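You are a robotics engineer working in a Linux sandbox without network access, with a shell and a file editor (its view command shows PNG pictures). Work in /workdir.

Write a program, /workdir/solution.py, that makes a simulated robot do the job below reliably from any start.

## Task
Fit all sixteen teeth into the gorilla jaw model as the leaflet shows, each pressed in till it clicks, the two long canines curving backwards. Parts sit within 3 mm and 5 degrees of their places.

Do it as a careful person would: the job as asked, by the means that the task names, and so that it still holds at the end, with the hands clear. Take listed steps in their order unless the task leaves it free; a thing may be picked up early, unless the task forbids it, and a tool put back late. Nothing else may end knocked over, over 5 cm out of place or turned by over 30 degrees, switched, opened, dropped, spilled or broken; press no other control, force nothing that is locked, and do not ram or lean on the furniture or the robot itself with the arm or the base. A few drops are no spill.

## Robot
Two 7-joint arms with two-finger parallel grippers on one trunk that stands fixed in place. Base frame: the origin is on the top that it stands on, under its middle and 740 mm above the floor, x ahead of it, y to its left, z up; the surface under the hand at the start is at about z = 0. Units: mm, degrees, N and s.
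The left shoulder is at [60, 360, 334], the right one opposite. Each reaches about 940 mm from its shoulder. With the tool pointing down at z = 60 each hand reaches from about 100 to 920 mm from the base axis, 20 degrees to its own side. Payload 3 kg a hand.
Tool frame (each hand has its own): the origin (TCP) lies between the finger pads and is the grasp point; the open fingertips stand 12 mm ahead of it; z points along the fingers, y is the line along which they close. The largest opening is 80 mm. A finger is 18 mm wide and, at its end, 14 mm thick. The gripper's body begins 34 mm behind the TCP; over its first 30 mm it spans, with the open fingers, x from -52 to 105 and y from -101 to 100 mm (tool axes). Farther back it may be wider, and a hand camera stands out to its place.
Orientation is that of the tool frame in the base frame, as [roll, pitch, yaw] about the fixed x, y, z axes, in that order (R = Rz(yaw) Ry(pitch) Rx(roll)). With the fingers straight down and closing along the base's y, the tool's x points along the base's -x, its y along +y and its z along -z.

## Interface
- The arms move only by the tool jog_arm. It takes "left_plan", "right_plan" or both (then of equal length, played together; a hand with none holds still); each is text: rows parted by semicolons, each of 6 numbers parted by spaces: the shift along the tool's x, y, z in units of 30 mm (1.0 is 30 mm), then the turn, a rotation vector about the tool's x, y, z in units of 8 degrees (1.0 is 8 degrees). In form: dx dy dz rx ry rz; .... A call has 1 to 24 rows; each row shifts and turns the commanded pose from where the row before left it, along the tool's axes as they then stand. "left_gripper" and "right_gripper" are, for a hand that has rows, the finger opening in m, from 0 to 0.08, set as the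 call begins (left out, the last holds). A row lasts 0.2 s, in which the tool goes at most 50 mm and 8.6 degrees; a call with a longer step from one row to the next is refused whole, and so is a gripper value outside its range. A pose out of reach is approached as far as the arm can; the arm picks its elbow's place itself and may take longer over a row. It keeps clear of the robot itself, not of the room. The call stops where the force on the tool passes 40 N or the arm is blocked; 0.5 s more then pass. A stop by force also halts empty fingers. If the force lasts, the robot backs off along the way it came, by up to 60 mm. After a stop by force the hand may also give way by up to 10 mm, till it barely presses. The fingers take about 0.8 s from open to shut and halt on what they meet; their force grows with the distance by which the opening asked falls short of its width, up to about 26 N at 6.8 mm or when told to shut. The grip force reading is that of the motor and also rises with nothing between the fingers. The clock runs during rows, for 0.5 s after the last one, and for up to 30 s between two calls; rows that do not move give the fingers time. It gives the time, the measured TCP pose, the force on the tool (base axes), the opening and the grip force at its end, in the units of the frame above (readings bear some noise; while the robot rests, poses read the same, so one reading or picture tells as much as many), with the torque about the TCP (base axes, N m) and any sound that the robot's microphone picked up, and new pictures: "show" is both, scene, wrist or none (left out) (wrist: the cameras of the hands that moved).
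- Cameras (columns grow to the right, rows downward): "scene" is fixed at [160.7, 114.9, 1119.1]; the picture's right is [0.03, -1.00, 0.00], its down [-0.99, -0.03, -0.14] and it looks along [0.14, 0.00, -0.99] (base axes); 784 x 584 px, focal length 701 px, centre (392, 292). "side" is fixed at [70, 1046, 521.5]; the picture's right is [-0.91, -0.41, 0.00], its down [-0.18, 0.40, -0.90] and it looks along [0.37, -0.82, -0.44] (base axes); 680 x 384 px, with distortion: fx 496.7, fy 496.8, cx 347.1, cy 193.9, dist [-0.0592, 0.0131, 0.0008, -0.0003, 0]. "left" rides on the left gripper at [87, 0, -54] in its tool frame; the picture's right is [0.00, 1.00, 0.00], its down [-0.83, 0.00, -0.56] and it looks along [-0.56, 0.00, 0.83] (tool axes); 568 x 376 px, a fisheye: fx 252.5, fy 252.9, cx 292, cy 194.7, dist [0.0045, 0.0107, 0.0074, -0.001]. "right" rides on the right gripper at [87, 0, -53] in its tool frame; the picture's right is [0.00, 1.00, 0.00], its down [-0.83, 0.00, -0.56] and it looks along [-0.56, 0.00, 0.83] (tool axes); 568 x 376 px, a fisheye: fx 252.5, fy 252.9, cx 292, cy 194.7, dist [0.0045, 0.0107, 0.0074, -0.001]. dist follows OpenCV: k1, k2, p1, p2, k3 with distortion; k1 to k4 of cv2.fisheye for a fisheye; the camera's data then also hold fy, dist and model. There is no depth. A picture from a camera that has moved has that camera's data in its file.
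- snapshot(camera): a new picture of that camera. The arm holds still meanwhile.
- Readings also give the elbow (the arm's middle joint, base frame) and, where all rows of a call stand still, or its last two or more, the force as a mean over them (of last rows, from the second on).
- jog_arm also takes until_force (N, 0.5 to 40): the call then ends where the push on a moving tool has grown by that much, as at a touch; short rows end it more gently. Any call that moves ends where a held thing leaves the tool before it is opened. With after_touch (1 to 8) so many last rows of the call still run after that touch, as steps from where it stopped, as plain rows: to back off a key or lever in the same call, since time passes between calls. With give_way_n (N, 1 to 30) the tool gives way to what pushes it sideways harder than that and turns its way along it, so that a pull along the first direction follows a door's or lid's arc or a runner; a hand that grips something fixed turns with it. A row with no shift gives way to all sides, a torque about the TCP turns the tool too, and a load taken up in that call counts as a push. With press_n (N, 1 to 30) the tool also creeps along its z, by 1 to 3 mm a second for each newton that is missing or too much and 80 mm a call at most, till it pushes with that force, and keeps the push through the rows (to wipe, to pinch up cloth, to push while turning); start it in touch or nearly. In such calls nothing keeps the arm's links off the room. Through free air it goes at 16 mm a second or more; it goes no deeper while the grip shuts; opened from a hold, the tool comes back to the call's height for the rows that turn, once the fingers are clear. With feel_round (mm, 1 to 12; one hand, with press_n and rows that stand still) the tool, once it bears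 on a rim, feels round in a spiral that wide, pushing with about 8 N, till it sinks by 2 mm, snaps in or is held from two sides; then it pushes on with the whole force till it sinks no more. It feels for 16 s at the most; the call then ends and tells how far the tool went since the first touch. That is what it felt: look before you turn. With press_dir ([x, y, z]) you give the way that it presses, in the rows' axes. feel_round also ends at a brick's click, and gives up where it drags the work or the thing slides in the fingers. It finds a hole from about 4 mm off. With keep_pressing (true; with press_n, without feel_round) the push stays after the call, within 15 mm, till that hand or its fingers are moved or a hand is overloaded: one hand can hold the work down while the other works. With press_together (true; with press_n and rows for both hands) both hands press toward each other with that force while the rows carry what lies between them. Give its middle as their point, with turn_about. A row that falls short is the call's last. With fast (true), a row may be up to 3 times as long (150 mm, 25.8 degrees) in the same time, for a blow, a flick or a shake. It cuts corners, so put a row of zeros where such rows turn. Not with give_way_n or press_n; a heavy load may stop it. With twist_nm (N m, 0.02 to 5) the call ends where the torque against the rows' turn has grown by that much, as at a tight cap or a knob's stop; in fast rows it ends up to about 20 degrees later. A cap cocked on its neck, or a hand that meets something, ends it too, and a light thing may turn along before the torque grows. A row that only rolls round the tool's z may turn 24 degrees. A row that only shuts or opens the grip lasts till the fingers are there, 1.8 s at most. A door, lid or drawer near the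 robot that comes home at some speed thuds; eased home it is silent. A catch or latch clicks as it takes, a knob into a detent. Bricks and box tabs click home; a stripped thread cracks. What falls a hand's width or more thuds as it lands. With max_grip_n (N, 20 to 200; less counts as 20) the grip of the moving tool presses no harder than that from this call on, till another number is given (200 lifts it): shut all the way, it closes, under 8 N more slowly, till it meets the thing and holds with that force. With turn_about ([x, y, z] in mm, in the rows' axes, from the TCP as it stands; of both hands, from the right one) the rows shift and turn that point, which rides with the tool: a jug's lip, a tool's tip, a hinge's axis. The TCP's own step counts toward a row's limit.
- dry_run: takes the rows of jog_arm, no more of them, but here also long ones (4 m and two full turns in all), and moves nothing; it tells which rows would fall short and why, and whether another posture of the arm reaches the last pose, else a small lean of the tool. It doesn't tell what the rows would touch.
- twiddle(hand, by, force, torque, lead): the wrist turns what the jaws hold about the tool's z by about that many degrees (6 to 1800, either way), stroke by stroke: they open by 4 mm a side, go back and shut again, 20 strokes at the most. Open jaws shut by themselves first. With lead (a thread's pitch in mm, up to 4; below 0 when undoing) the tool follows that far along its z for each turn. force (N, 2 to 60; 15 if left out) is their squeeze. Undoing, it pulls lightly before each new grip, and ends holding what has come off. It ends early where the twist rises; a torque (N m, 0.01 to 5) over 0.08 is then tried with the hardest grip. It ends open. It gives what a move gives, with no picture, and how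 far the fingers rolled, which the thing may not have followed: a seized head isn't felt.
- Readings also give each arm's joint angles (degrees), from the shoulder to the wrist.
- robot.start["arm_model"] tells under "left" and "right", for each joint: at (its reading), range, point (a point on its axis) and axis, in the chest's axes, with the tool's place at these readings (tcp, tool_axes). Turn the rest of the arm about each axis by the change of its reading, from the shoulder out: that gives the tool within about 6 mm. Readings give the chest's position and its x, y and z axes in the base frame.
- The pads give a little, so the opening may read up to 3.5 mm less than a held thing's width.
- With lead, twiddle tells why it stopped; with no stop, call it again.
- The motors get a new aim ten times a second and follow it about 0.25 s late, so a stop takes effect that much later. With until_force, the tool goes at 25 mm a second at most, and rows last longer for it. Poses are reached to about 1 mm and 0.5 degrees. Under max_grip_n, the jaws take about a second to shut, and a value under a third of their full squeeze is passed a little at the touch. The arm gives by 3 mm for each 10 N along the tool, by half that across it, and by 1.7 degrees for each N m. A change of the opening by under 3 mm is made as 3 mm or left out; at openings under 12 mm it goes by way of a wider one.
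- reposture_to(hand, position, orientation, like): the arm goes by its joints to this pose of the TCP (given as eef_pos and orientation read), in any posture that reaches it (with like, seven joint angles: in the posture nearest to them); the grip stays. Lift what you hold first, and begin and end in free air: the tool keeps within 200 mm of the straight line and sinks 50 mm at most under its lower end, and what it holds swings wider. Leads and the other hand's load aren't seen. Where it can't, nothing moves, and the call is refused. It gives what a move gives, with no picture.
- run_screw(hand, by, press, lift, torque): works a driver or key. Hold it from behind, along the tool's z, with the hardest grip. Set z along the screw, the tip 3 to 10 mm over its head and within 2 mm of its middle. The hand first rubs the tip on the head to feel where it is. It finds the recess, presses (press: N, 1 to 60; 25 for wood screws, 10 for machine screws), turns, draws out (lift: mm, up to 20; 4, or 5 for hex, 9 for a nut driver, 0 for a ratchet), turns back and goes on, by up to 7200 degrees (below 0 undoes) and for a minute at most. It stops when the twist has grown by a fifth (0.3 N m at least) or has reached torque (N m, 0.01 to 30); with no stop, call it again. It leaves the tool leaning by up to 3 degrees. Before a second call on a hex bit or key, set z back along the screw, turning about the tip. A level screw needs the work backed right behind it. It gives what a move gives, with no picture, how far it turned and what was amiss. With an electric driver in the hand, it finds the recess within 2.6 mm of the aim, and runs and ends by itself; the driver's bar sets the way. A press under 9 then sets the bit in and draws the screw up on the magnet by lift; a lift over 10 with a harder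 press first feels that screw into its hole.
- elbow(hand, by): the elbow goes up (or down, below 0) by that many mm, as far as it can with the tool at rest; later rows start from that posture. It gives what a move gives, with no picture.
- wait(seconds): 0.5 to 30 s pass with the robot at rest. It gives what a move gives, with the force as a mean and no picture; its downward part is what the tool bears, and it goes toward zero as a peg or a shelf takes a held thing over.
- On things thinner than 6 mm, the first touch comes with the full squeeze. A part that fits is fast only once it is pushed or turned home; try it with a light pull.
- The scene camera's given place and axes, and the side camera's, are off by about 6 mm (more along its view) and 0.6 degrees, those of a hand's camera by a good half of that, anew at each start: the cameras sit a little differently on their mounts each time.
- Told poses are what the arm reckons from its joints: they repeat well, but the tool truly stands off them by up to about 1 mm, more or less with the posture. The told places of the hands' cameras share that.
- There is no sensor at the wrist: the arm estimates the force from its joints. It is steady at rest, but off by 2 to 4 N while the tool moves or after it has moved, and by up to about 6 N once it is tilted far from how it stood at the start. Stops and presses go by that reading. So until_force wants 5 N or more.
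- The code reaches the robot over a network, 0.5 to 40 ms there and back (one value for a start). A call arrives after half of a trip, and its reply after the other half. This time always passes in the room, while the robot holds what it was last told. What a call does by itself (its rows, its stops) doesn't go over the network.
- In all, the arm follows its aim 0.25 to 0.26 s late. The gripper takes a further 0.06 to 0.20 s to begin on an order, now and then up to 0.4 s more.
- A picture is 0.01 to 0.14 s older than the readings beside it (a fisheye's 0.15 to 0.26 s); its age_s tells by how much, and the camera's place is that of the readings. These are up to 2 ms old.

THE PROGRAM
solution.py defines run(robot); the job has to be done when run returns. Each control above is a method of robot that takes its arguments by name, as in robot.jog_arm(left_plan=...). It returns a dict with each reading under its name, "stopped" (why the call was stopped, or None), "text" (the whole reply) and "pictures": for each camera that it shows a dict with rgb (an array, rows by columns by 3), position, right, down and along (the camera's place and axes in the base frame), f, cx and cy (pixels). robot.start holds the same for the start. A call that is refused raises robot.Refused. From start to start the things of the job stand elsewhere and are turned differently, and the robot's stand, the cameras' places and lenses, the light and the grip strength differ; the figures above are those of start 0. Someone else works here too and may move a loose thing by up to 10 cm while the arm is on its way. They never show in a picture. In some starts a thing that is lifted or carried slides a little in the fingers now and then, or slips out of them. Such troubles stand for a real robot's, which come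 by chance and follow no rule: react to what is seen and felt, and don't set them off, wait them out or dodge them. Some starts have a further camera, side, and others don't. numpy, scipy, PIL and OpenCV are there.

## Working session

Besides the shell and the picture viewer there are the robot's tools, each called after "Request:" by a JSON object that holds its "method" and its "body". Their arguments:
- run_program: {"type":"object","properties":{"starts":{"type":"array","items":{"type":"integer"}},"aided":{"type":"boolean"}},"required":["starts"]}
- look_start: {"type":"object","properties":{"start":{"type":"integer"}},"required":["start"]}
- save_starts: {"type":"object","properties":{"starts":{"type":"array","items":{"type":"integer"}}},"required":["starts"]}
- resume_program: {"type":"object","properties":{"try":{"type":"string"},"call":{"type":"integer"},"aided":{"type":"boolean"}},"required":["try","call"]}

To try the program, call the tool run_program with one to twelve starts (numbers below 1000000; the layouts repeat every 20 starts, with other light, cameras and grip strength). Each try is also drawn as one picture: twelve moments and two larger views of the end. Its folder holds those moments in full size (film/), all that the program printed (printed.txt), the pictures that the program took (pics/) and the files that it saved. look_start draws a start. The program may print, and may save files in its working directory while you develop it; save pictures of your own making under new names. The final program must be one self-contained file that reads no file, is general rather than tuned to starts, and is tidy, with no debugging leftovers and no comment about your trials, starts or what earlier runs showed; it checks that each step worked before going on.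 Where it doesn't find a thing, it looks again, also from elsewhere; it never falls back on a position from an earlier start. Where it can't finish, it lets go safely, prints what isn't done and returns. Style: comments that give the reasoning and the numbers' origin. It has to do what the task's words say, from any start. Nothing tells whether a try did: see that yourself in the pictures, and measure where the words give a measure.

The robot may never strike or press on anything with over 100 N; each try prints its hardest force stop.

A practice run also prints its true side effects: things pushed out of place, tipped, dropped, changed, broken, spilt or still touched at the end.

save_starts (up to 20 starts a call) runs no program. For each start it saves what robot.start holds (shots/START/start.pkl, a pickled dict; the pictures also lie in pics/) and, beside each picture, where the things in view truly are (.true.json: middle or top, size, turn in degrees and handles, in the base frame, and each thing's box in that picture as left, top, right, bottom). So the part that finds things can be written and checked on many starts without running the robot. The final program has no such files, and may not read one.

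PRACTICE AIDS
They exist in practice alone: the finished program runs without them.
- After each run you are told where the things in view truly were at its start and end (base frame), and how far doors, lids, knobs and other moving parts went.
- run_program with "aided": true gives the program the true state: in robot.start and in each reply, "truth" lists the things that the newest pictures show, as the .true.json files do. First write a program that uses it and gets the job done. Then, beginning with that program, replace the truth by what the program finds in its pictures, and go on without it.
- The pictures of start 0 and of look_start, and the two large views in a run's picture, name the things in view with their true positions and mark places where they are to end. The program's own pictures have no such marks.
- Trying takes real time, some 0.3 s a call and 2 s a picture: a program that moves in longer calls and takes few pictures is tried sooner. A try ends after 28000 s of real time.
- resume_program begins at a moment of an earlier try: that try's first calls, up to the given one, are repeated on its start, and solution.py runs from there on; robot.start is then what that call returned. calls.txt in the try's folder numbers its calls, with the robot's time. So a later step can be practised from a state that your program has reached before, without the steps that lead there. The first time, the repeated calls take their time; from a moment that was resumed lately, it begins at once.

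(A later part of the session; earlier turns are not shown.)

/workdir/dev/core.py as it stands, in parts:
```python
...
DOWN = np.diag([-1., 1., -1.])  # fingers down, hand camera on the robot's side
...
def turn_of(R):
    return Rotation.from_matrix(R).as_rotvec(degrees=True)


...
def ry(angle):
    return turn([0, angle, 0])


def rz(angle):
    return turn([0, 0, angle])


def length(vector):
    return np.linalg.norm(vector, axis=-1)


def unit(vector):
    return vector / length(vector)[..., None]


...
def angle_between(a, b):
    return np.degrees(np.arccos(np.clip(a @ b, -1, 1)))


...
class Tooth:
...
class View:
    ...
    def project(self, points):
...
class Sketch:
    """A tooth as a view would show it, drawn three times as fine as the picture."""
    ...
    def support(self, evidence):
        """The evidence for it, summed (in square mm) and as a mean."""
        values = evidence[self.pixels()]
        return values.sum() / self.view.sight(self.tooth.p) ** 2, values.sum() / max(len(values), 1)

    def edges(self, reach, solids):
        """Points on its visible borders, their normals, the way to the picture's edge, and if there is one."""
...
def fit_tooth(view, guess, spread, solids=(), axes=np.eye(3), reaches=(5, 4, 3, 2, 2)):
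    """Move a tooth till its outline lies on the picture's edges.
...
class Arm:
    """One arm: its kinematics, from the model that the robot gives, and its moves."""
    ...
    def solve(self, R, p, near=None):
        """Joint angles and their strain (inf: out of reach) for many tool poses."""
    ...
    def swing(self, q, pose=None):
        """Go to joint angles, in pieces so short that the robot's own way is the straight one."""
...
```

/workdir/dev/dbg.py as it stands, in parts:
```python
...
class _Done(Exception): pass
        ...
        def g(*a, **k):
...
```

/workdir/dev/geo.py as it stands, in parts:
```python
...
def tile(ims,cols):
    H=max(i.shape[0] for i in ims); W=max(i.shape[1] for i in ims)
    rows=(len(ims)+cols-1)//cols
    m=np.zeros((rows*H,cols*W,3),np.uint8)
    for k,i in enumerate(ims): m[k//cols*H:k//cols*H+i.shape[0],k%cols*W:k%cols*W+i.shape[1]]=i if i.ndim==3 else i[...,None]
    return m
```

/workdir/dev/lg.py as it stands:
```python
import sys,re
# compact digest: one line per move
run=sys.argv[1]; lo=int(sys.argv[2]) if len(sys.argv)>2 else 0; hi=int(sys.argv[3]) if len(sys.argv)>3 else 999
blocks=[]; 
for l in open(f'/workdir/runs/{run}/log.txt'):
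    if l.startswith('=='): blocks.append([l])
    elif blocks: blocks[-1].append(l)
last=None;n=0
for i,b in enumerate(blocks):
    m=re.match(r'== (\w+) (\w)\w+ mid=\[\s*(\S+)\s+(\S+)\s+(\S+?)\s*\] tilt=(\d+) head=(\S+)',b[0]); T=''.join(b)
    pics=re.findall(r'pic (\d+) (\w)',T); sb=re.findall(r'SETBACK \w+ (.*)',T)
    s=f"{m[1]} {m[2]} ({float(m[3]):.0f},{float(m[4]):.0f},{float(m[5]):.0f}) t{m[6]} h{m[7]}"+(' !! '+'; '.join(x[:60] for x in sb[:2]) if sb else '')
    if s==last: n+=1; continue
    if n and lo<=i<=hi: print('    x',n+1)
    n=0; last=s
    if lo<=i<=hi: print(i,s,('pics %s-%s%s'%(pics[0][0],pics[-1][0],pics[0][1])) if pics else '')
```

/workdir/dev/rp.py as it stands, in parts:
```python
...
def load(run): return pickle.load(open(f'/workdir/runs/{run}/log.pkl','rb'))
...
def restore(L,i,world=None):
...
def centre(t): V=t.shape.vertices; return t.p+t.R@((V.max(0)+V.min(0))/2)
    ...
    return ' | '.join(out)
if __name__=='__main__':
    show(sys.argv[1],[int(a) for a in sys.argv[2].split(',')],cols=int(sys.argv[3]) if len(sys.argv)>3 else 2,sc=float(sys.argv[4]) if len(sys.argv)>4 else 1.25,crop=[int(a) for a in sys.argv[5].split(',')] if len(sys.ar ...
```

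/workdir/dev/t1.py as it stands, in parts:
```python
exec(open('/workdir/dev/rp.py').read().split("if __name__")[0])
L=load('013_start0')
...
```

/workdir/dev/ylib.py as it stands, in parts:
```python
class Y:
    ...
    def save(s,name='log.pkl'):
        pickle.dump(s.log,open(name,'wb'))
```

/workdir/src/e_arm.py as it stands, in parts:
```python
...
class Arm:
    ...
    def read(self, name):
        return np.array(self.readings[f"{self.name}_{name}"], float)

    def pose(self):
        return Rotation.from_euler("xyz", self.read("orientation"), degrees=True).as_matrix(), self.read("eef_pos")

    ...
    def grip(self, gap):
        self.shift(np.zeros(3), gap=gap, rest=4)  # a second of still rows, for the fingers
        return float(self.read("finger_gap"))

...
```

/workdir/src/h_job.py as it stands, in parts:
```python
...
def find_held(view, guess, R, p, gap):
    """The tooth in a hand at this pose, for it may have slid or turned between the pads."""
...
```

Request:
{"method": "run_program", "body": {"starts": [0,1], "aided": true}}

```text
start 0: the program ran to its end; ended at 1652 s after 968 calls; force stops 0; side effects: none; picture: runs/015_start0/film.png
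truly, at the start (base frame, mm): gorilla jaw model middle [263.0, 138.0, 47.0], turned 99.0 degrees; molar tooth middle [323.0, 343.0, 11.0], turned 59.0 degrees; incisor tooth middle [472.0, 367.0, 7.0], turned 156.0 degrees; canine tooth middle [468.0, 590.0, 11.0], turned 41.0 degrees; premolar tooth middle [476.0, 393.0, 10.0], turned 3.0 degrees; molar tooth middle [302.0, 430.0, 12.0], turned 6.0 degrees; incisor tooth middle [530.0, 376.0, 9.0], turned 90.0 degrees; molar tooth middle [339.0, 498.0, 12.0], turned -173.0 degrees; premolar tooth middle [511.0, 264.0, 10.0], turned 136.0 degrees; molar tooth middle [335.0, -188.0, 11.0], turned -134.0 degrees; premolar tooth middle [277.0, -150.0, 10.0], turned 123.0 degrees; incisor tooth middle [319.0, -27.0, 7.0], turned 150.0 degrees; molar tooth middle [524.0, -125.0, 11.0], turned -16.0 degrees; premolar tooth middle [515.0, -202.0, 10.0], turned -57.0 degrees; canine tooth middle [455.0, 91.0, 11.0], turned 175.0 degrees; molar tooth middle [533.0, 44.0, 11.0], turned 162.0 degrees
truly, at the end (base frame, mm): gorilla jaw model middle [261.0, 138.0, 47.0], turned 99.0 degrees; molar tooth middle [263.0, 189.0, 52.0], turned 99.0 degrees; incisor tooth middle [353.0, 180.0, 55.0], turned -82.0 degrees; canine tooth middle [352.0, 103.0, 63.0], turned 99.0 degrees; premolar tooth middle [311.0, 197.0, 53.0], turned -82.0 degrees; molar tooth middle [278.0, 90.0, 52.0], turned 99.0 degrees; incisor tooth middle [358.0, 163.0, 55.0], turned -82.0 degrees; molar tooth middle [218.0, 81.0, 52.0], turned 100.0 degrees; premolar tooth middle [327.0, 98.0, 53.0], turned -82.0 degrees; molar tooth middle [233.0, 185.0, 52.0], turned 99.0 degrees; premolar tooth middle [289.0, 193.0, 53.0], turned -83.0 degrees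; incisor tooth middle [361.0, 127.0, 55.0], turned 99.0 degrees; molar tooth middle [203.0, 180.0, 52.0], turned 100.0 degrees; premolar tooth middle [305.0, 95.0, 53.0], turned -81.0 degrees; canine tooth middle [337.0, 200.0, 63.0], turned 98.0 degrees; molar tooth middle [248.0, 86.0, 52.0], turned 99.0 degrees
Beginning anew: from close by, there is no room to take the molar.
Beginning anew: from close by, there is no room to take the molar.
Beginning anew: the incisor isn't where it was.
Beginning anew: the incisor isn't where it was.
Beginning anew: the canine can't be brought anywhere as it is held.
Beginning anew: the canine can't be brought anywhere as it is held.
All sixteen teeth have clicked home.
calls 968 pics 111 fitted 16 cpu 160

start 1: the program ran to its end; ended at 2529 s after 1366 calls; force stops 1, the hardest at 40 N; side effects: none; picture: runs/015_start1/film.png
truly, at the start (base frame, mm): gorilla jaw model middle [294.0, -56.0, 47.0], turned -103.0 degrees; molar tooth middle [308.0, 107.0, 12.0], turned -118.0 degrees; incisor tooth middle [471.0, -181.0, 9.0], turned 32.0 degrees; canine tooth middle [509.0, -9.0, 11.0], turned 118.0 degrees; premolar tooth middle [418.0, 337.0, 10.0], turned -105.0 degrees; molar tooth middle [484.0, 168.0, 12.0], turned -45.0 degrees; incisor tooth middle [325.0, 352.0, 9.0], turned -7.0 degrees; molar tooth middle [298.0, 314.0, 12.0], turned 100.0 degrees; premolar tooth middle [486.0, 39.0, 10.0], turned 160.0 degrees; molar tooth middle [442.0, -448.0, 11.0], turned 61.0 degrees; premolar tooth middle [479.0, -307.0, 10.0], turned -89.0 degrees; incisor tooth middle [533.0, -300.0, 7.0], turned 4.0 degrees; molar tooth middle [298.0, -257.0, 11.0], turned 64.0 degrees; premolar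 tooth middle [331.0, -378.0, 10.0], turned -80.0 degrees; canine tooth middle [558.0, -464.0, 11.0], turned -142.0 degrees; molar tooth middle [342.0, -451.0, 11.0], turned -161.0 degrees
truly, at the end (base frame, mm): gorilla jaw model middle [294.0, -57.0, 47.0], turned -103.0 degrees; molar tooth middle [274.0, -103.0, 52.0], turned 76.0 degrees; incisor tooth middle [206.0, -8.0, 55.0], turned -102.0 degrees; canine tooth middle [223.0, 10.0, 63.0], turned -106.0 degrees; premolar tooth middle [248.0, -97.0, 53.0], turned -104.0 degrees; molar tooth middle [689.0, 340.0, 12.0], turned -13.0 degrees; incisor tooth middle [200.0, -25.0, 55.0], turned -104.0 degrees; molar tooth middle [333.0, -117.0, 52.0], turned 77.0 degrees; premolar tooth middle [271.0, 0.0, 53.0], turned 76.0 degrees; molar tooth middle [354.0, -19.0, 63.0], turned -100.0 degrees; premolar tooth middle [249.0, 5.0, 53.0], turned 76.0 degrees; incisor tooth middle [196.0, -43.0, 55.0], turned 77.0 degrees; molar tooth middle [232.0, -264.0, 11.0], turned 77.0 degrees; premolar tooth middle [226.0, -92.0, 53.0], turned -104.0 degrees; canine tooth middle [201.0, -85.0, 63.0], turned -104.0 degrees; molar tooth middle [303.0, -110.0, 52.0], turned 78.0 degrees
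Beginning anew: the molar didn't click.
Beginning anew: from close by, there is no room to take the molar.
Beginning anew: the left arm didn't get to its aim.
Beginning anew: the left arm didn't get to its aim.
Beginning anew: the left arm didn't get to its aim.
Beginning anew: the left arm didn't get to its aim.
Not done: molar, molar, molar.
calls 1364 pics 153 fitted 13 cpu 389
```

```bash
cd /workdir; python dev/lg.py 015_start0 | grep '!!' | cut -c1-170; echo; python dev/lg.py 015_start1 0 34 | cut -c1-150; awk '/^== /{n++} n==2' runs/015_start1/log.txt | cut -c1-170 | head -40
```

```text
12 shift m (320,335,13) t72 h-115 !! from close by, there is no room to take the molar pics 39-39r
13 shift m (320,336,14) t74 h-112 !! from close by, there is no room to take the molar pics 40-40r
23 drag p (475,387,11) t79 h-86 !! the left arm didn't get to its aim pics 61-64l
32 shift i (467,366,8) t89 h178 !! the incisor isn't where it was pics 81-81l
37 stand_up i (500,210,8) t85 h179 !! the incisor isn't where it was pics 88-88r
45 fit c (424,-96,35) t0 h0 !! the canine can't be brought anywhere as it is held pics 102-103r
46 fit c (425,-94,37) t1 h-91 !! the canine can't be brought anywhere as it is held pics 104-105r
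47 fit c (424,-94,37) t2 h-87 !! the canine can't be brought anywhere as it is held pics 106-107r

0 stand_up m (439,-455,14) t65 h-120 pics 17-18r
1 fit m (368,120,34) t0 h0 !! the molar didn't click pics 19-21r
2 fit m (356,-20,58) t0 h0 !! from close by, there is no room to take the molar pics 22-22l
3 stand_up m (303,316,15) t70 h10 pics 23-24r
4 fit m (370,119,34) t0 h0 pics 25-26l
5 stand_up m (347,-450,14) t65 h18 pics 27-28r
6 fit m (428,-330,34) t0 h0 pics 29-30l
7 stand_up m (297,-262,14) t65 h-117 !! the left arm didn't get to its aim 
    x 4
11 shift m (303,108,15) t69 h152 pics 31-31r
12 stand_up m (230,150,15) t69 h-118 pics 32-33l
13 fit m (431,-329,34) t0 h0 pics 34-35l
14 shift m (361,-20,64) t70 h-11 !! the molar isn't where it was pics 36-37r
15 shift m (480,164,14) t70 h-135 pics 38-38l
16 shift m (359,-21,64) t72 h-11 !! the molar isn't where it was pics 39-40r
17 shift m (560,330,14) t70 h-135 pics 41-41l
18 shift m (360,-20,64) t72 h-11 !! the molar isn't where it was pics 42-43r
19 shift m (560,330,14) t70 h-135 pics 44-44l
20 shift m (360,-22,64) t72 h-11 !! the molar isn't where it was pics 45-46r
21 shift m (560,330,14) t70 h-135 pics 47-47l
22 shift m (297,-262,14) t65 h-117 pics 48-48l
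23 shift m (360,-22,64) t72 h-11 !! the molar isn't where it was pics 49-50r
24 shift m (560,330,14) t70 h-135 pics 51-51l
25 shift m (229,-272,13) t65 h-115 pics 52-52l
26 shift m (360,-22,64) t72 h-11 !! the molar isn't where it was pics 53-54r
27 shift m (560,330,14) t70 h-135 pics 55-55l
28 shift m (230,-272,13) t65 h-113 pics 56-56l
29 shift m (360,-20,64) t72 h-11 !! the molar isn't where it was pics 57-58r
30 shift m (560,330,14) t70 h-135 !! the left arm didn't get to its aim pics 59-60l
31 shift m (548,102,15) t68 h10 !! from close by, there is no room to take the molar pics 61-61l
32 shift m (548,101,13) t68 h12 pics 62-62l
33 shift m (560,330,13) t68 h12 pics 63-63l
== fit molar mid=[368.  119.5  34.3] tilt=0 head=0 floor=0.0 trust=0.50 fail=2 t=100 cpu=10
   [75] pic 19 right
  refresh Rack True [0.9 0.  0.3] 0.01
  took molar mid=[369.  119.9  34.6] tilt=1 head=-149 floor=0.0 trust=1.73 fail=2 right p=[368.9 119.8  43.1] lean=1 slack=5.5 w=26.0 cost=1.4 drop=0.0 gap 24.3  | err=[ 
   [82] pic 20 right
  in hand: shift [-13.1  -1.    9. ] turn [  0.8 -21.9  -0.5] support 0.71  | err=[13.4 -4.8 -7.8] true m tilt=0
  refresh Jaw True [ 0.8 -0.2 -0.4] -0.20
   [86] pic 21 right
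  in hand: shift [-0.3  0.6 -0.4] turn [-0.7 -0.4  0.4] support 0.85  | err=[ 10.3  -2.4 -12.3] true m tilt=22
  refresh Jaw True [-0.6  0.3  0.2] 0.17
  bring right p=[350.6 -18.7  79. ] lean=22 slack=3.5 w=26.0 cost=0.7 drop=0.0 hole=(-50,52)
   [87] jog_arm right p=[350.5 -19.1 120.7] F=[ 0.8 -1.2  0.9] gap=24.3 heard=None stop=None
   [88] jog_arm right p=[350.3 -18.9  84.1] F=[-2.  -1.6  7.7] gap=24.3 heard=None stop=None
   [89] jog_arm right p=[351.  -19.   83.9] F=[-2.8 -3.1 12.8] gap=24.3 heard=None stop=None
   [90] jog_arm right p=[352.7 -19.2  82.9] F=[ 0.3 -5.5 14.1] gap=24.5 heard=None stop=None
   [91] jog_arm right p=[354.3 -19.8  82.4] F=[ 0.8 -6.1 17.4] gap=24.5 heard=None stop=None
   [92] jog_arm right p=[355.4 -19.7  81.8] F=[ 1.7 -5.7 19.1] gap=24.5 heard=None stop=None
   [93] jog_arm right p=[355.9 -19.6  81. ] F=[ 3.6 -8.2 22.2] gap=24.5 heard=None stop=None
   [94] jog_arm right p=[357.8 -20.   79.8] F=[ 6.4 -6.6 23.1] gap=24.5 heard=None stop=None
   [95] jog_arm right p=[358.3 -19.5  75.2] F=[ 8.3 -5.4 18.2] gap=24.8 heard=None stop=None
   [96] jog_arm right p=[359.  -19.7  74. ] F=[ 9.4 -6.4 19.6] gap=24.7 heard=None stop=None
   [97] jog_arm right p=[360.3 -20.2  72.2] F=[12.4 -7.3 17.5] gap=24.8 heard=None stop=None
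   [98] jog_arm right p=[360.7 -19.8  71.2] F=[-0.2 -0.7  0.7] gap=24.8 heard=None stop=stopped in row 3 (right hand): the force on the tool passed its limit at 40 N (the
   [99] jog_arm right p=[360.5 -19.9  70.9] F=[-2.1 -2.6  6.8] gap=24.8 heard=None stop=None
   [100] jog_arm right p=[360.6 -19.9  70.9] F=[-3.9 -3.8 12.3] gap=24.8 heard=None stop=None
   [101] jog_arm right p=[360.6 -19.9  70.9] F=[-5.9 -5.5 18.4] gap=24.8 heard=None stop=None
   [102] jog_arm right p=[360.8 -20.1  70.7] F=[-5.3 -7.1 20.9] gap=24.8 heard=None stop=None
   [103] jog_arm right p=[360.5 -20.3  70.6] F=[ 1.1 -1.4  1.4] gap=24.8 heard=None stop=None
   [104] jog_arm right p=[360.5 -20.3  70.7] F=[ 2.3 -0.8  0.8] gap=32.8 heard=None stop=None
!! SETBACK advance the molar didn't click
PRINT Beginning anew: the molar didn't click.
```

```bash
cd /workdir && cat > dev/t3.py <<'E'
exec(open('/workdir/dev/rp.py').read().split("if __name__")[0])
def crop(v,teeth,sc=4,box=(235,215,350,335)):
    im=np.clip(cv2.resize(v.rgb[box[1]:box[3],box[0]:box[2]],None,fx=sc,fy=sc,interpolation=cv2.INTER_CUBIC)*1.25,0,255)
    for t,c in zip(teeth,((255,0,255),(0,255,255))):
        for u in (v.project(Sketch(v,t).edges(2,[])[0])-box[:2]+.5)*sc-.5: cv2.circle(im,(int(round(u[0])),int(round(u[1]))),1,c,-1)
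    return im
if __name__=='__main__':
    ims=[]
    for a in sys.argv[1:]:
        run,idx=a.split(':'); L=load(run)
        for i in map(int,idx.split(',')):
            job,arm,v=restore(L,i); g=Tooth(*L['pics'][i]['held']); R,p=arm.pose()
            try: t=find_held(v,g,R,p,arm.read('finger_gap'))
            except Setback: t=g; print('none')
            print(i,g.kind,(t.middle-g.middle)@R, turn_of(t.R@g.R.T)@R, Sketch(v,t).support(v.evidence)[1]); ims.append(crop(v,[g,t]))
    geo.save('v/o.png',geo.tile(ims,3))
E
python dev/t3.py 015_start1:20,26,30 015_start0:103,20,18
```

```text
20 molar [-13.1  -1.    9. ] [  0.8 -21.9  -0.5] 0.71094763
26 molar [-0.1  0.3 -0. ] [ 0.  -0.   0.6] 0.74536633
30 molar [-0.3  0.2 -0.3] [-0.7  0.9  0.5] 0.7554979
103 canine [-0.3  2.  -0.3] [0.5 0.3 1.5] 0.91401035
20 molar [-1.   1.5 -1.3] [-0.1  0.5  0.6] 0.85649806
18 molar [-0.5  1.1 -0.6] [-0.1 -0.5  0.7] 0.956842
```

View /workdir/v/o.png

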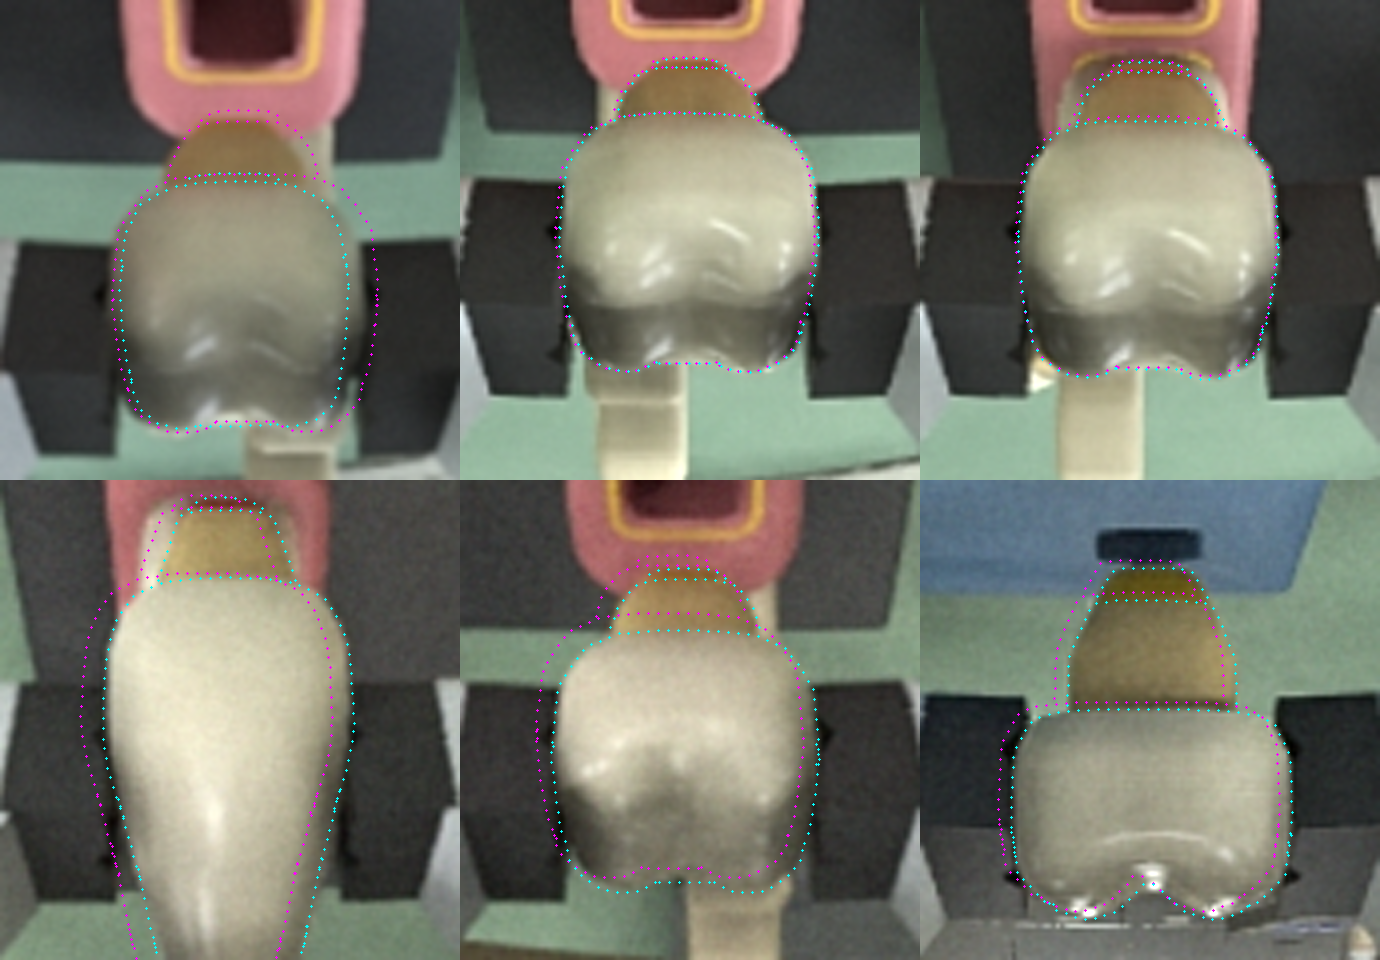

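```bash
cd /workdir && cat > dev/t4.py <<'E'
exec(open('/workdir/dev/rp.py').read().split("if __name__")[0])
# collect in-hand cases
out=[]
for run in sys.argv[1:]:
    L=load(run)
    for i,d in enumerate(L['pics']):
        if 'held' not in d: continue
        job,arm,v=restore(L,i); g=Tooth(*d['held']); R,p=arm.pose(); gap=arm.read('finger_gap')
        side=np.array([[[-60,gap/2-2,-40],[60,60,60]]]); v.hand=[(R,p,side),(R@rz(180),p,side)]
        ray=unit(g.middle-v.p); axes=np.c_[ray,R[:,1],np.cross(ray,R[:,1])]
        t,met=fit_tooth(v,g,(.2,1,2,3,1,2),axes=axes,reaches=(8,6,4,3,2))
        t2,met2=fit_tooth(v,t,(2,1,2,3,8,3),axes=axes,reaches=(4,3,2))
        tr=[x for x in d['truth'] or [] if 'tooth' in x['name']]; x=min(tr,key=lambda x:length(centre(t)-x['centre']))
        e=lambda t:(centre(t)-x['centre'])@axes
        if length(e(g))<15: print(run[-2:],i,d['cam'][0],g.kind[0],'L' if angle_between(g.R[:,2],-R[:,2])>15 else 'U','g',e(g),'t',e(t),'%.2f %.2f'%(met,Sketch(v,t).support(v.evidence)[1]),'loose %.1f p%.0f %.2f'%(e(t2)[0],turn_of(t2.R@g.R.T)@R[:,1],met2),'tilt %d/%d'%(g.tilt,x['tilt']))
E
python dev/t4.py 015_start0 015_start1 | sed 's/  */ /g; s/\[ /[/g' | awk 'NR%2==0 || /^t1/' | head -70
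```

```text
t0 20 r m U g [-0.4 -0.3 -1.1] t [-0.4 1.2 0.5] 0.85 0.86 loose 0.1 p1 0.84 tilt 0/0
t0 24 r m U g [-1.4 -0.4 -0.8] t [-1.3 0.8 0.3] 0.86 0.82 loose 0.5 p1 0.91 tilt 0/0
t0 28 r m U g [-0.1 -1.2 -0.3] t [-0.1 0.8 -0.1] 0.82 0.88 loose 0.2 p1 0.80 tilt 0/1
t0 33 r m U g [-0. -0.9 0.4] t [0. 0.8 1. ] 0.84 0.86 loose 1.0 p1 0.85 tilt 0/1
t0 38 r m U g [0.2 -0.5 -0.2] t [0.2 1.2 0.4] 0.78 0.88 loose 0.8 p1 0.76 tilt 0/1
t0 47 r m U g [-0.6 -0.4 -0.2] t [-0.6 1.2 -0.1] 0.78 0.84 loose 0.4 p1 0.75 tilt 0/0
t0 52 r p U g [-0.3 -0.5 1. ] t [-0.2 1. 0.3] 0.88 0.91 loose 1.0 p1 0.94 tilt 0/1
t0 56 r p U g [2. -0.6 -0.2] t [1.9 0.6 -0. ] 0.93 0.92 loose 2.1 p1 0.94 tilt 0/2
t0 60 r p U g [1. -0.6 0.1] t [1. 0.8 0.3] 0.94 0.92 loose 1.8 p1 0.96 tilt 0/1
t0 68 r p U g [-0.2 -0.6 -0.7] t [-0.1 0.8 0.8] 0.85 0.85 loose 2.1 p1 0.99 tilt 0/0
t0 74 r i U g [1.1 -0.2 -0. ] t [1. 1.2 -0.2] 0.95 0.73 loose 0.5 p1 0.95 tilt 0/1
t0 86 r i U g [0.4 -0.2 -0.2] t [0.4 1.2 -0.3] 0.98 0.66 loose 0.6 p0 0.97 tilt 0/1
t0 93 r i U g [-0.7 -0.3 -0.3] t [-0.6 1.1 0.1] 0.93 0.62 loose 0.1 p-0 0.97 tilt 0/1
t0 98 r c U g [-3.1 -1.1 1.3] t [-3.1 0.7 0.9] 0.91 0.93 loose -4.2 p1 0.91 tilt 0/1
t0 103 r c U g [-3.8 -1.3 0.9] t [-3.8 0.8 1.3] 0.84 0.91 loose -4.2 p0 0.85 tilt 0/1
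t0 107 r c U g [-3.2 -0.5 0.9] t [-3.2 1.3 0.9] 0.90 0.91 loose -3.5 p1 0.90 tilt 0/2
t1 18 r m L g [-0.4 0.5 1.5] t [-0.4 2.4 0.6] 0.88 1.00 loose -1.3 p-1 0.92 tilt 0/0
t1 20 r m U g [-1.4 -0.4 -0.1] t [-1.4 -1.3 0.8] 0.71 0.63 loose 0.6 p1 0.75 tilt 0/0
t1 24 r m L g [-0.4 -0.1 -1. ] t [-0.1 0.6 0.2] 0.88 0.94 loose 1.5 p-1 0.88 tilt 7/7
t1 26 l m U g [0.1 0.2 0.4] t [0.2 0.5 0.5] 0.83 0.75 loose 0.9 p-0 0.83 tilt 0/1
t1 28 r m L g [-0.4 0.1 -0.8] t [-0.2 2.1 0.2] 0.93 1.00 loose 0.3 p-1 0.97 tilt 0/1
t1 30 l m U g [-0.3 0. -0.1] t [-0.3 0.3 0.3] 0.83 0.76 loose 0.5 p1 0.84 tilt 0/1
t1 33 l m L g [-1. 0.1 -2.9] t [-0.8 1. -0.5] 0.92 0.92 loose -0.0 p-0 0.91 tilt 0/1
t1 35 l m U g [-2.3 1. -1.3] t [-2.3 0.3 -0.1] 0.47 0.68 loose -1.5 p4 0.53 tilt 0/2
t1 83 r p L g [0.5 -0.4 -1. ] t [0.6 -1.3 0.4] 0.96 0.80 loose 1.1 p-0 0.97 tilt 13/13
t1 85 r p U g [0. 0. 0.5] t [0. 1.5 0.4] 0.96 0.84 loose 0.6 p1 0.93 tilt 0/1
t1 88 r p L g [-1.5 -0.1 -0.6] t [-1.5 1.7 0.8] 0.86 0.96 loose -1.8 p0 0.83 tilt 0/1
t1 90 l p U g [0.1 1. 0.4] t [0.1 1.5 0.2] 0.83 0.79 loose 0.9 p0 0.89 tilt 0/1
t1 93 r p L g [0.1 0.4 0.8] t [0.2 2. -0.2] 0.91 1.00 loose 0.9 p0 0.90 tilt 0/0
t1 95 r p U g [0.1 -0.4 0.7] t [0.2 -1.4 0.7] 0.96 0.73 loose 1.8 p1 0.96 tilt 0/1
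t1 98 r p L g [0.7 0.6 0.2] t [0.7 2.4 0.4] 0.84 1.01 loose 1.1 p1 0.88 tilt 0/0
t1 100 l p U g [0.8 -0. 0.5] t [0.8 0.5 0.2] 0.88 0.83 loose 1.1 p0 0.87 tilt 0/0
t1 103 r i L g [0.4 -0.2 1.2] t [0.5 1.5 0.5] 0.79 0.71 loose 0.4 p-7 0.96 tilt 14/13
t1 105 r i U g [-0.6 -0.2 -0.1] t [-0.5 0.1 -1.1] 0.98 0.65 loose 0.1 p-1 1.00 tilt 0/0
t1 107 r i L g [0.5 0.9 0.8] t [0.5 2. -0.4] 0.94 0.73 loose 0.7 p-1 0.93 tilt 13/13
t1 109 r i U g [-1.7 0.3 2.1] t [-1.6 0.3 -0.7] 0.93 0.66 loose -0.7 p-1 0.95 tilt 0/1
t1 110 r i U g [-1.2 0.6 -0.2] t [-1.1 1.3 1.2] 0.92 0.79 loose 1.0 p-0 0.98 tilt 0/0
t1 111 r i U g [-0.9 0.8 0.5] t [-0.9 0.1 -1.3] 0.98 0.68 loose 0.3 p1 0.97 tilt 0/1
t1 112 r i U g [-0.6 -0.2 -0.5] t [-0.5 1.1 1.5] 0.91 0.78 loose 1.4 p0 0.96 tilt 0/1
t1 114 r i U g [-0.8 -0.2 -1.3] t [-0.7 -0.3 -0.5] 0.97 0.70 loose -0.6 p-1 0.97 tilt 0/1
t1 116 l i L g [-0.5 -0.7 -1.8] t [-0.5 -0.6 -0.3] 0.91 0.48 loose 0.9 p-0 0.95 tilt 14/13
t1 118 r i U g [0. 0. -1.1] t [0.1 0.2 -0.9] 0.98 0.73 loose 0.4 p-1 0.98 tilt 0/0
t1 133 r c L g [-0.6 0.3 -0.3] t [-0.6 1.8 0.4] 0.83 -0.36 loose -0.0 p-2 0.87 tilt 7/8
t1 135 r c L g [-0.6 0.5 -0.4] t [-0.7 2.4 0.7] 0.84 -0.36 loose -0.8 p-3 0.84 tilt 7/7
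t1 137 r c L g [-0.8 0.6 -0.5] t [-0.8 2.2 0.2] 0.77 0.91 loose -0.8 p-1 0.79 tilt 7/7
t1 139 l c U g [-0.5 -0.2 -1.4] t [-0.5 -0.5 -0.8] 0.75 0.84 loose -4.8 p-2 0.95 tilt 0/0
t1 142 r c L g [-0.9 0.5 -1. ] t [-0.9 2.5 0.9] 0.87 -0.36 loose -0.2 p-2 0.98 tilt 6/7
t1 147 l c L g [0. -0.4 -1.9] t [0. -1.2 -0.9] 0.73 0.71 loose 0.8 p-8 0.94 tilt 14/5
t1 149 r c U g [-3.4 0.1 1.3] t [-3.5 -0.5 1.4] 0.93 0.85 loose -4.3 p0 0.96 tilt 0/2
t1 151 r c U g [-6.4 0.3 3. ] t [-6.4 -0.6 1.3] 0.67 0.76 loose -4.2 p-1 0.77 tilt 0/1
```

```bash
cd /workdir && python dev/lg.py 015_start1 34 200 | grep -v "isn't where it was\|shift m" | cut -c1-130 | tail -32; grep -n "thud\|left the\|leaves\|slip" runs/015_start*/log.txt | cut -c1-330 | head; awk '/^== /{n++} n==8' runs/015_start1/log.txt | cut -c1-330 | head -5
```

```text
48 fit p (422,166,35) t0 h0 pics 89-90l
49 shift p (475,-309,10) t77 h-179 pics 91-91r
50 stand_up p (470,-540,10) t77 h-59 pics 92-93r
51 fit p (422,167,34) t0 h0 pics 94-95r
52 shift p (326,-378,11) t78 h-170 pics 96-96r
53 stand_up p (350,-540,11) t78 h-20 pics 97-98r
54 fit p (422,164,34) t0 h0 pics 99-101l
55 stand_up i (473,-186,8) t93 h-60 pics 102-103r
56 fit i (420,115,34) t0 h0 pics 104-105r
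57 stand_up i (325,348,8) t93 h-98 pics 106-107r
58 fit i (418,115,34) t0 h0 !! the aim for the incisor doesn't settle pics 108-112r
59 fit i (420,114,34) t1 h-26 pics 113-114r
60 stand_up i (530,-298,8) t85 h163 pics 115-116l
61 fit i (426,214,35) t0 h0 pics 117-118r
62 stand_up i (323,-340,8) t85 h-148 !! the incisor doesn't show in the hand pics 119-120r
63 stand_up i (324,-340,7) t86 h-148 !! from close by, there is no room to take the incisor pics 121-121r
64 shift i (325,-341,7) t87 h-148 pics 122-122r
65 stand_up i (440,-510,7) t87 h-88 !! the incisor doesn't show in the hand pics 123-124r
66 stand_up i (440,-509,8) t86 h-88 !! the incisor doesn't show in the hand pics 125-126r
67 stand_up i (440,-509,8) t86 h-88 pics 127-128r
68 fit i (426,215,34) t0 h0 pics 129-131r
69 stand_up c (562,-464,12) t95 h-170 !! the canine doesn't show in the hand pics 132-133r
70 stand_up c (563,-465,12) t96 h-171 !! the canine doesn't show in the hand pics 134-135r
71 stand_up c (563,-467,12) t96 h-172 pics 136-137r
72 fit c (420,-281,35) t0 h0 pics 138-139l
73 shift c (510,-12,11) t96 h90 pics 140-140r
74 stand_up c (500,30,11) t96 h90 !! the canine doesn't show in the hand pics 141-142r
75 stand_up c (501,29,12) t96 h90 !! the right arm didn't get to its aim pics 143-144r
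76 shift c (574,40,13) t102 h23 pics 145-145l
77 stand_up c (560,330,13) t102 h83 pics 146-147l
78 fit c (371,169,35) t0 h0 !! the canine can't be brought anywhere as it is held pics 148-149r
79 fit c (371,166,37) t2 h-115 pics 150-152r
runs/015_start1/log.txt:245:   [479] jog_arm left p=[560.5 329.9 145.5] F=[0.  1.2 0.1] gap=0.0 heard=thud stop=stopped in row 5 (left hand): the held thing left the tool; the commanded pose is now the measured one
runs/015_start1/log.txt:293:   [633] jog_arm left p=[557.9 331.  135.8] F=[-0.1 -0.4  1.1] gap=0.0 heard=None stop=stopped in row 5 (left hand): the held thing left the tool; the commanded pose is now the measured one
runs/015_start1/log.txt:626:   [1276] jog_arm right p=[499.7  31.8 109.5] F=[ 3.  -1.8 -0.4] gap=0.0 heard=None stop=stopped in row 4 (right hand): the held thing left the tool; the commanded pose is now the measured one
== stand_up molar mid=[ 296.6 -262.4   13.5] tilt=65 head=-117 floor=0.0 trust=1.37 fail=1 t=296 cpu=21
!! SETBACK advance the left arm didn't get to its aim
PRINT Beginning anew: the left arm didn't get to its aim.
```

```bash
cd /workdir && cat > dev/t5.py <<'E'
exec(open('/workdir/dev/rp.py').read().split("if __name__")[0])
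np.set_printoptions(precision=2)
def matref(rgb):
    logs = np.log(cv2.GaussianBlur(rgb, (0, 0), .6) + 8)
    f = np.dstack([logs[..., 0] - logs[..., 1], logs[..., 2] - logs[..., 1], logs.mean(-1)])
    s = f[::4, ::4].reshape(-1, 3); s = s[(s[:, 0] < -.02) & (s[:, 1] < -.02) & (s[:, 2] > 3.7)]
    mat = np.median(s, 0)
    for _ in range(3): mat = np.median(s[np.argsort(length(s[:, :2] - mat[:2]))[:len(s) // 2]], 0)
    return mat
for run in ('015_start0','015_start1'):
    L=load(run)
    for cam in ('left','right'):
        m=np.array([np.r_[matref(d['pic']['rgb'].astype(np.float32)),d['pic']['along'][2],i] for i,d in enumerate(L['pics']) if d['cam']==cam])
        dn=m[:,3]<-.6; med=np.median(m[dn,:3],0)
        print(run,cam,'down',dn.sum(),med,m[dn,:3].std(0),'outliers',[(int(r[4]),round(r[3],1),r[:3]-med) for r in m if abs(r[:2]-med[:2]).max()>.05][:6])
E
python dev/t5.py | sed 's/np.float64//g; s/array//g'
```

```text
015_start0 left down 33 [-0.17 -0.16  4.82] [0.01 0.01 0.08] outliers []
015_start0 right down 61 [-0.15 -0.16  4.71] [0.   0.   0.06] outliers []
015_start1 left down 60 [-0.18 -0.13  4.96] [0.01 0.01 0.12] outliers []
015_start1 right down 72 [-0.19 -0.1   4.91] [0.01 0.01 0.1 ] outliers [(120, (-0.2), ([ 0.15,  0.04, -0.12])), (124, (-0.3), ([ 0.15,  0.03, -0.26])), (126, (-0.3), ([ 0.15,  0.03, -0.32])), (133, (-0.2), ([ 0.15,  0.04, -0.14])), (135, (-0.2), ([ 0.15,  0.04, -0.12])), (142, (-0.2), ([ 0.15,  0.04, -0.07]))]
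```

```bash
cd /workdir && cat > dev/t6.py <<'E'
exec(open('/workdir/dev/rp.py').read().split("if __name__")[0])
np.set_printoptions(precision=2)
L=load('015_start1')
for i,d in enumerate(L['pics']):
    if 'held' not in d or d['cam']!='right' or i>115: continue
    job,arm,v=restore(L,i); g=Tooth(*d['held']); R,p=arm.pose()
    t,met=fit_tooth(v,g,(1,1,1,1,1,1),reaches=(8,6,4,3,2))
    print(i,g.kind[0],'cam in tool',(v.told_p-p)@R,turn_of(R.T@v.told_R@(ry(-34)@rz(90)).T),'g y %.2f t y %.2f col %.1f'%((g.middle-p)@R[:,1],(t.middle-p)@R[:,1],v.project(t.middle)[0]))
print(arm.mount)
E
python dev/t6.py; python dev/rp.py 015_start1 22,36,37,61 2 1.1
```

```text
18 m cam in tool [ 86.62   1.39 -53.91] [ 0.03 -0.24  0.02] g y -0.00 t y 1.85 col 293.5
20 m cam in tool [ 86.17  -1.32 -53.55] [-0.01 -0.19  0.07] g y -0.00 t y -0.97 col 293.2
21 m cam in tool [ 86.37  -1.29 -54.1 ] [-0.03 -0.16  0.08] g y -1.00 t y 0.32 col 295.8
24 m cam in tool [ 85.51   0.06 -53.  ] [ 0.02 -0.22  0.02] g y 0.00 t y 0.89 col 294.4
28 m cam in tool [ 86.54   1.31 -53.68] [-0.   -0.31  0.02] g y -0.00 t y 1.93 col 293.8
83 p cam in tool [ 86.02  -1.57 -53.8 ] [ 0.04 -0.13 -0.  ] g y 0.00 t y -0.85 col 294.1
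85 p cam in tool [ 86.92   1.19 -53.9 ] [ 0.02 -0.27  0.05] g y 0.00 t y 1.62 col 293.5
88 p cam in tool [ 86.42   1.26 -54.05] [ 0.05 -0.21  0.01] g y -0.00 t y 1.75 col 293.5
93 p cam in tool [ 86.83   1.13 -53.93] [ 0.05 -0.24  0.03] g y 0.00 t y 1.58 col 293.5
95 p cam in tool [ 85.8   -1.37 -54.2 ] [-0.02 -0.18  0.1 ] g y 0.00 t y -0.88 col 293.6
98 p cam in tool [ 86.86   1.43 -54.11] [ 0.03 -0.24  0.01] g y -0.00 t y 1.83 col 293.3
103 i cam in tool [ 86.32   1.29 -53.79] [ 0.05 -0.32  0.06] g y 0.00 t y 1.98 col 294.2
105 i cam in tool [ 87.83  -0.26 -53.89] [-0.01 -0.25  0.1 ] g y -0.05 t y 0.22 col 293.6
107 i cam in tool [ 86.64   1.35 -54.03] [ 0.04 -0.29  0.  ] g y 0.00 t y 1.42 col 292.5
109 i cam in tool [ 87.83  -0.38 -53.75] [-0.01 -0.25  0.1 ] g y -0.00 t y 0.05 col 293.5
110 i cam in tool [ 85.31   0.14 -53.76] [ 0.02 -0.2   0.02] g y 0.04 t y 0.72 col 293.6
111 i cam in tool [ 87.75  -0.53 -53.33] [-0.03 -0.23  0.09] g y 0.67 t y -0.08 col 293.4
112 i cam in tool [ 85.24   0.77 -53.88] [ 0.03 -0.23  0.1 ] g y -0.08 t y 1.23 col 293.7
114 i cam in tool [ 87.71  -0.58 -54.1 ] [-0.07 -0.17  0.04] g y 0.00 t y -0.01 col 293.5
[-0.1  -2.31  2.07  0.15  0.09  0.19]
```

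View /workdir/v/o.png

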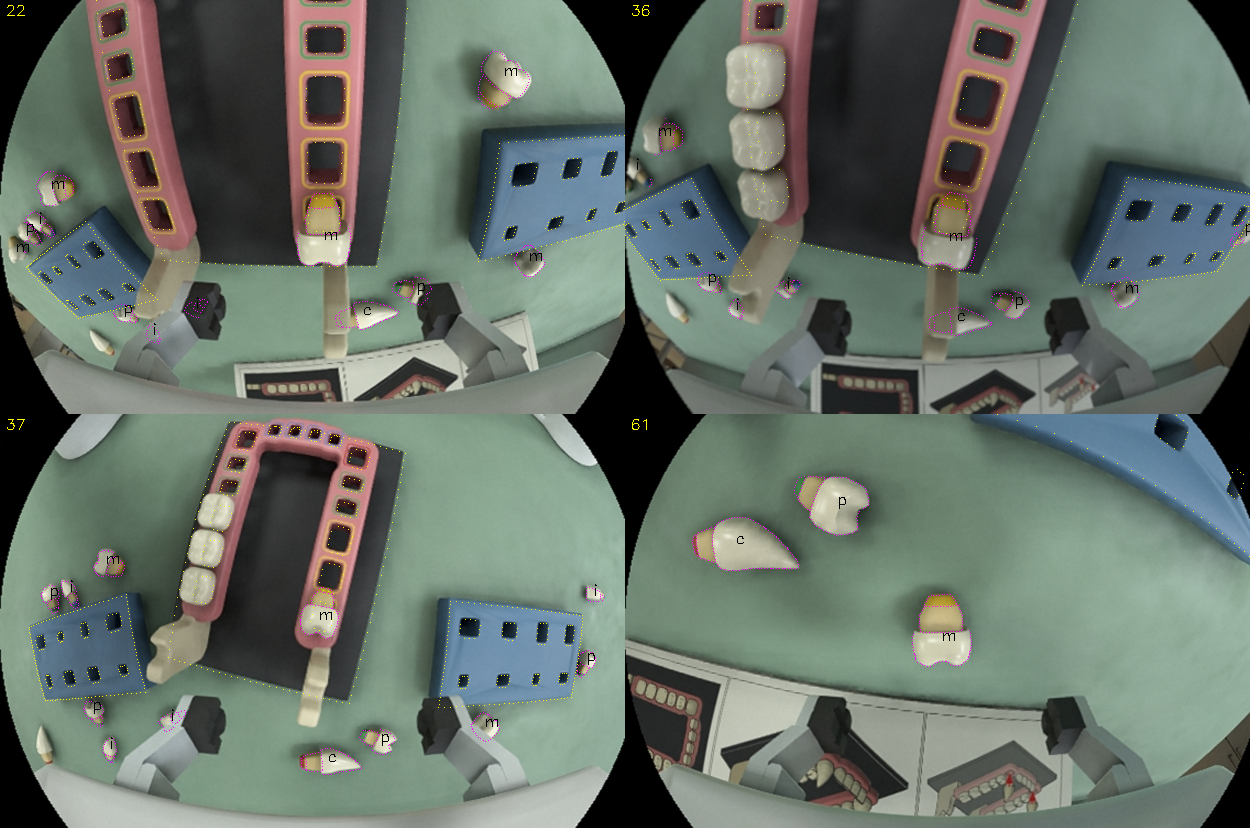

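```bash
cd /workdir && cat dev/core.py > solution.py && cat >> solution.py <<'E'

def run(robot):
    import re
    rd = dict(robot.start)
    L, A = [Arm(robot, n, rd) for n in ("left", "right")]
    why = {}
    for yaw in (70, -20):
        R = rz(yaw) @ DOWN; p = np.array([420., 150, 145])
        A.swing(A.solve(R[None], p[None])[0][0], (R, p))
        for z in (30, 145):
            print('yaw', yaw, 'z', z, 'cols y=150..450')
            for x in (140, 170, 200, 230, 260, 290, 320):
                row = ''
                for y in range(150, 451, 37):
                    d = A.aim[0].T @ (np.array([x, y, z], float) - A.aim[1]) / 30 / 8
                    t = robot.dry_run(right_plan=';'.join([' '.join(f'{v:.3f}' for v in d) + ' 0 0 0'] * 8))['text']
                    if t.startswith('every row'): row += '.'
                    else:
                        k = re.sub(r'[-\d.]+', '#', t.strip().split('\n')[0])[:150]; why.setdefault(k, t[:330]); row += str(list(why).index(k) % 10)
                print(x, row)
    for i, t in enumerate(list(why.values())[:4]): print(i, t)
E
```

```text
(no output)
```

Request:
{"method": "resume_program", "body": {"try": "009_start0", "call": 311}}

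```text
start 0: the program ran to its end; ended at 545 s after 254 calls; force stops 0; side effects: none; picture: runs/016_start0/film.png
truly, at the start (base frame, mm): gorilla jaw model middle [263.0, 138.0, 47.0], turned 99.0 degrees; molar tooth middle [323.0, 343.0, 11.0], turned 59.0 degrees; incisor tooth middle [472.0, 367.0, 7.0], turned 156.0 degrees; canine tooth middle [468.0, 590.0, 11.0], turned 41.0 degrees; premolar tooth middle [476.0, 393.0, 10.0], turned 3.0 degrees; molar tooth middle [302.0, 430.0, 12.0], turned 6.0 degrees; incisor tooth middle [530.0, 376.0, 9.0], turned 90.0 degrees; molar tooth middle [339.0, 498.0, 12.0], turned -173.0 degrees; premolar tooth middle [511.0, 264.0, 10.0], turned 136.0 degrees; molar tooth middle [335.0, -188.0, 11.0], turned -134.0 degrees; premolar tooth middle [277.0, -150.0, 10.0], turned 123.0 degrees; incisor tooth middle [319.0, -27.0, 7.0], turned 150.0 degrees; molar tooth middle [524.0, -125.0, 11.0], turned -16.0 degrees; premolar tooth middle [515.0, -202.0, 10.0], turned -57.0 degrees; canine tooth middle [455.0, 91.0, 11.0], turned 175.0 degrees; molar tooth middle [533.0, 44.0, 11.0], turned 162.0 degrees
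truly, at the end (base frame, mm): gorilla jaw model middle [262.0, 138.0, 47.0], turned 99.0 degrees; molar tooth middle [323.0, 343.0, 11.0], turned 59.0 degrees; incisor tooth middle [472.0, 367.0, 7.0], turned 156.0 degrees; canine tooth middle [468.0, 590.0, 11.0], turned 41.0 degrees; premolar tooth middle [476.0, 393.0, 10.0], turned 3.0 degrees; molar tooth middle [735.0, -346.0, 12.0], turned 87.0 degrees; incisor tooth middle [530.0, 376.0, 9.0], turned 90.0 degrees; molar tooth middle [219.0, 81.0, 52.0], turned 101.0 degrees; premolar tooth middle [511.0, 264.0, 10.0], turned 136.0 degrees; molar tooth middle [204.0, -50.0, 11.0], turned 70.0 degrees; premolar tooth middle [277.0, -150.0, 10.0], turned 123.0 degrees; incisor tooth middle [319.0, -27.0, 7.0], turned 150.0 degrees; molar tooth middle [279.0, 90.0, 52.0], turned 99.0 degrees; premolar tooth middle [515.0, -202.0, 10.0], turned -57.0 degrees; canine tooth middle [455.0, 91.0, 11.0], turned 175.0 degrees; molar tooth middle [249.0, 86.0, 52.0], turned 101.0 degrees
yaw 70 z 30 cols y=150..450
140 ..0112333
170 ..4015111
200 ..4405116
230 ...4460.7
260 .....7..8
290 ........9
320 .......09
yaw 70 z 145 cols y=150..450
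140 .76655552
170 ..7666552
200 ...776655
230 .....7655
260 .....7766
290 ......776
320 .......09
yaw -20 z 30 cols y=150..450
140 ..0112333
170 ..4015133
200 ..4005111
230 ...446006
260 ....47..8
290 ........9
320 .......09
yaw -20 z 145 cols y=150..450
140 .76555522
170 ..7665522
200 ...766555
230 ....76655
260 .....7666
290 ......776
320 .......09
0 right hand would fall short: row 7, 8 (row 7: the arm would meet the robot's body; short by 7.0 mm and 0.0 degrees; no clear posture reaches the last pose from here; it does with the tool turned by [27.0, 13.0, 0.0] degrees about the base axes)
1 right hand would fall short: row 6, 7, 8 (row 6: the arm would meet the robot's body; short by 5.0 mm and 0.0 degrees; no clear posture reaches the last pose from here)
2 right hand would fall short: row 5, 6, 7, 8 (row 5: the arm would meet the other arm; short by 7.0 mm and 0.0 degrees; no clear posture reaches the last pose from here)
3 right hand would fall short: row 5, 6, 7, 8 (row 5: the arm would meet the robot's body; short by 10.0 mm and 0.0 degrees; no clear posture reaches the last pose from here)
```

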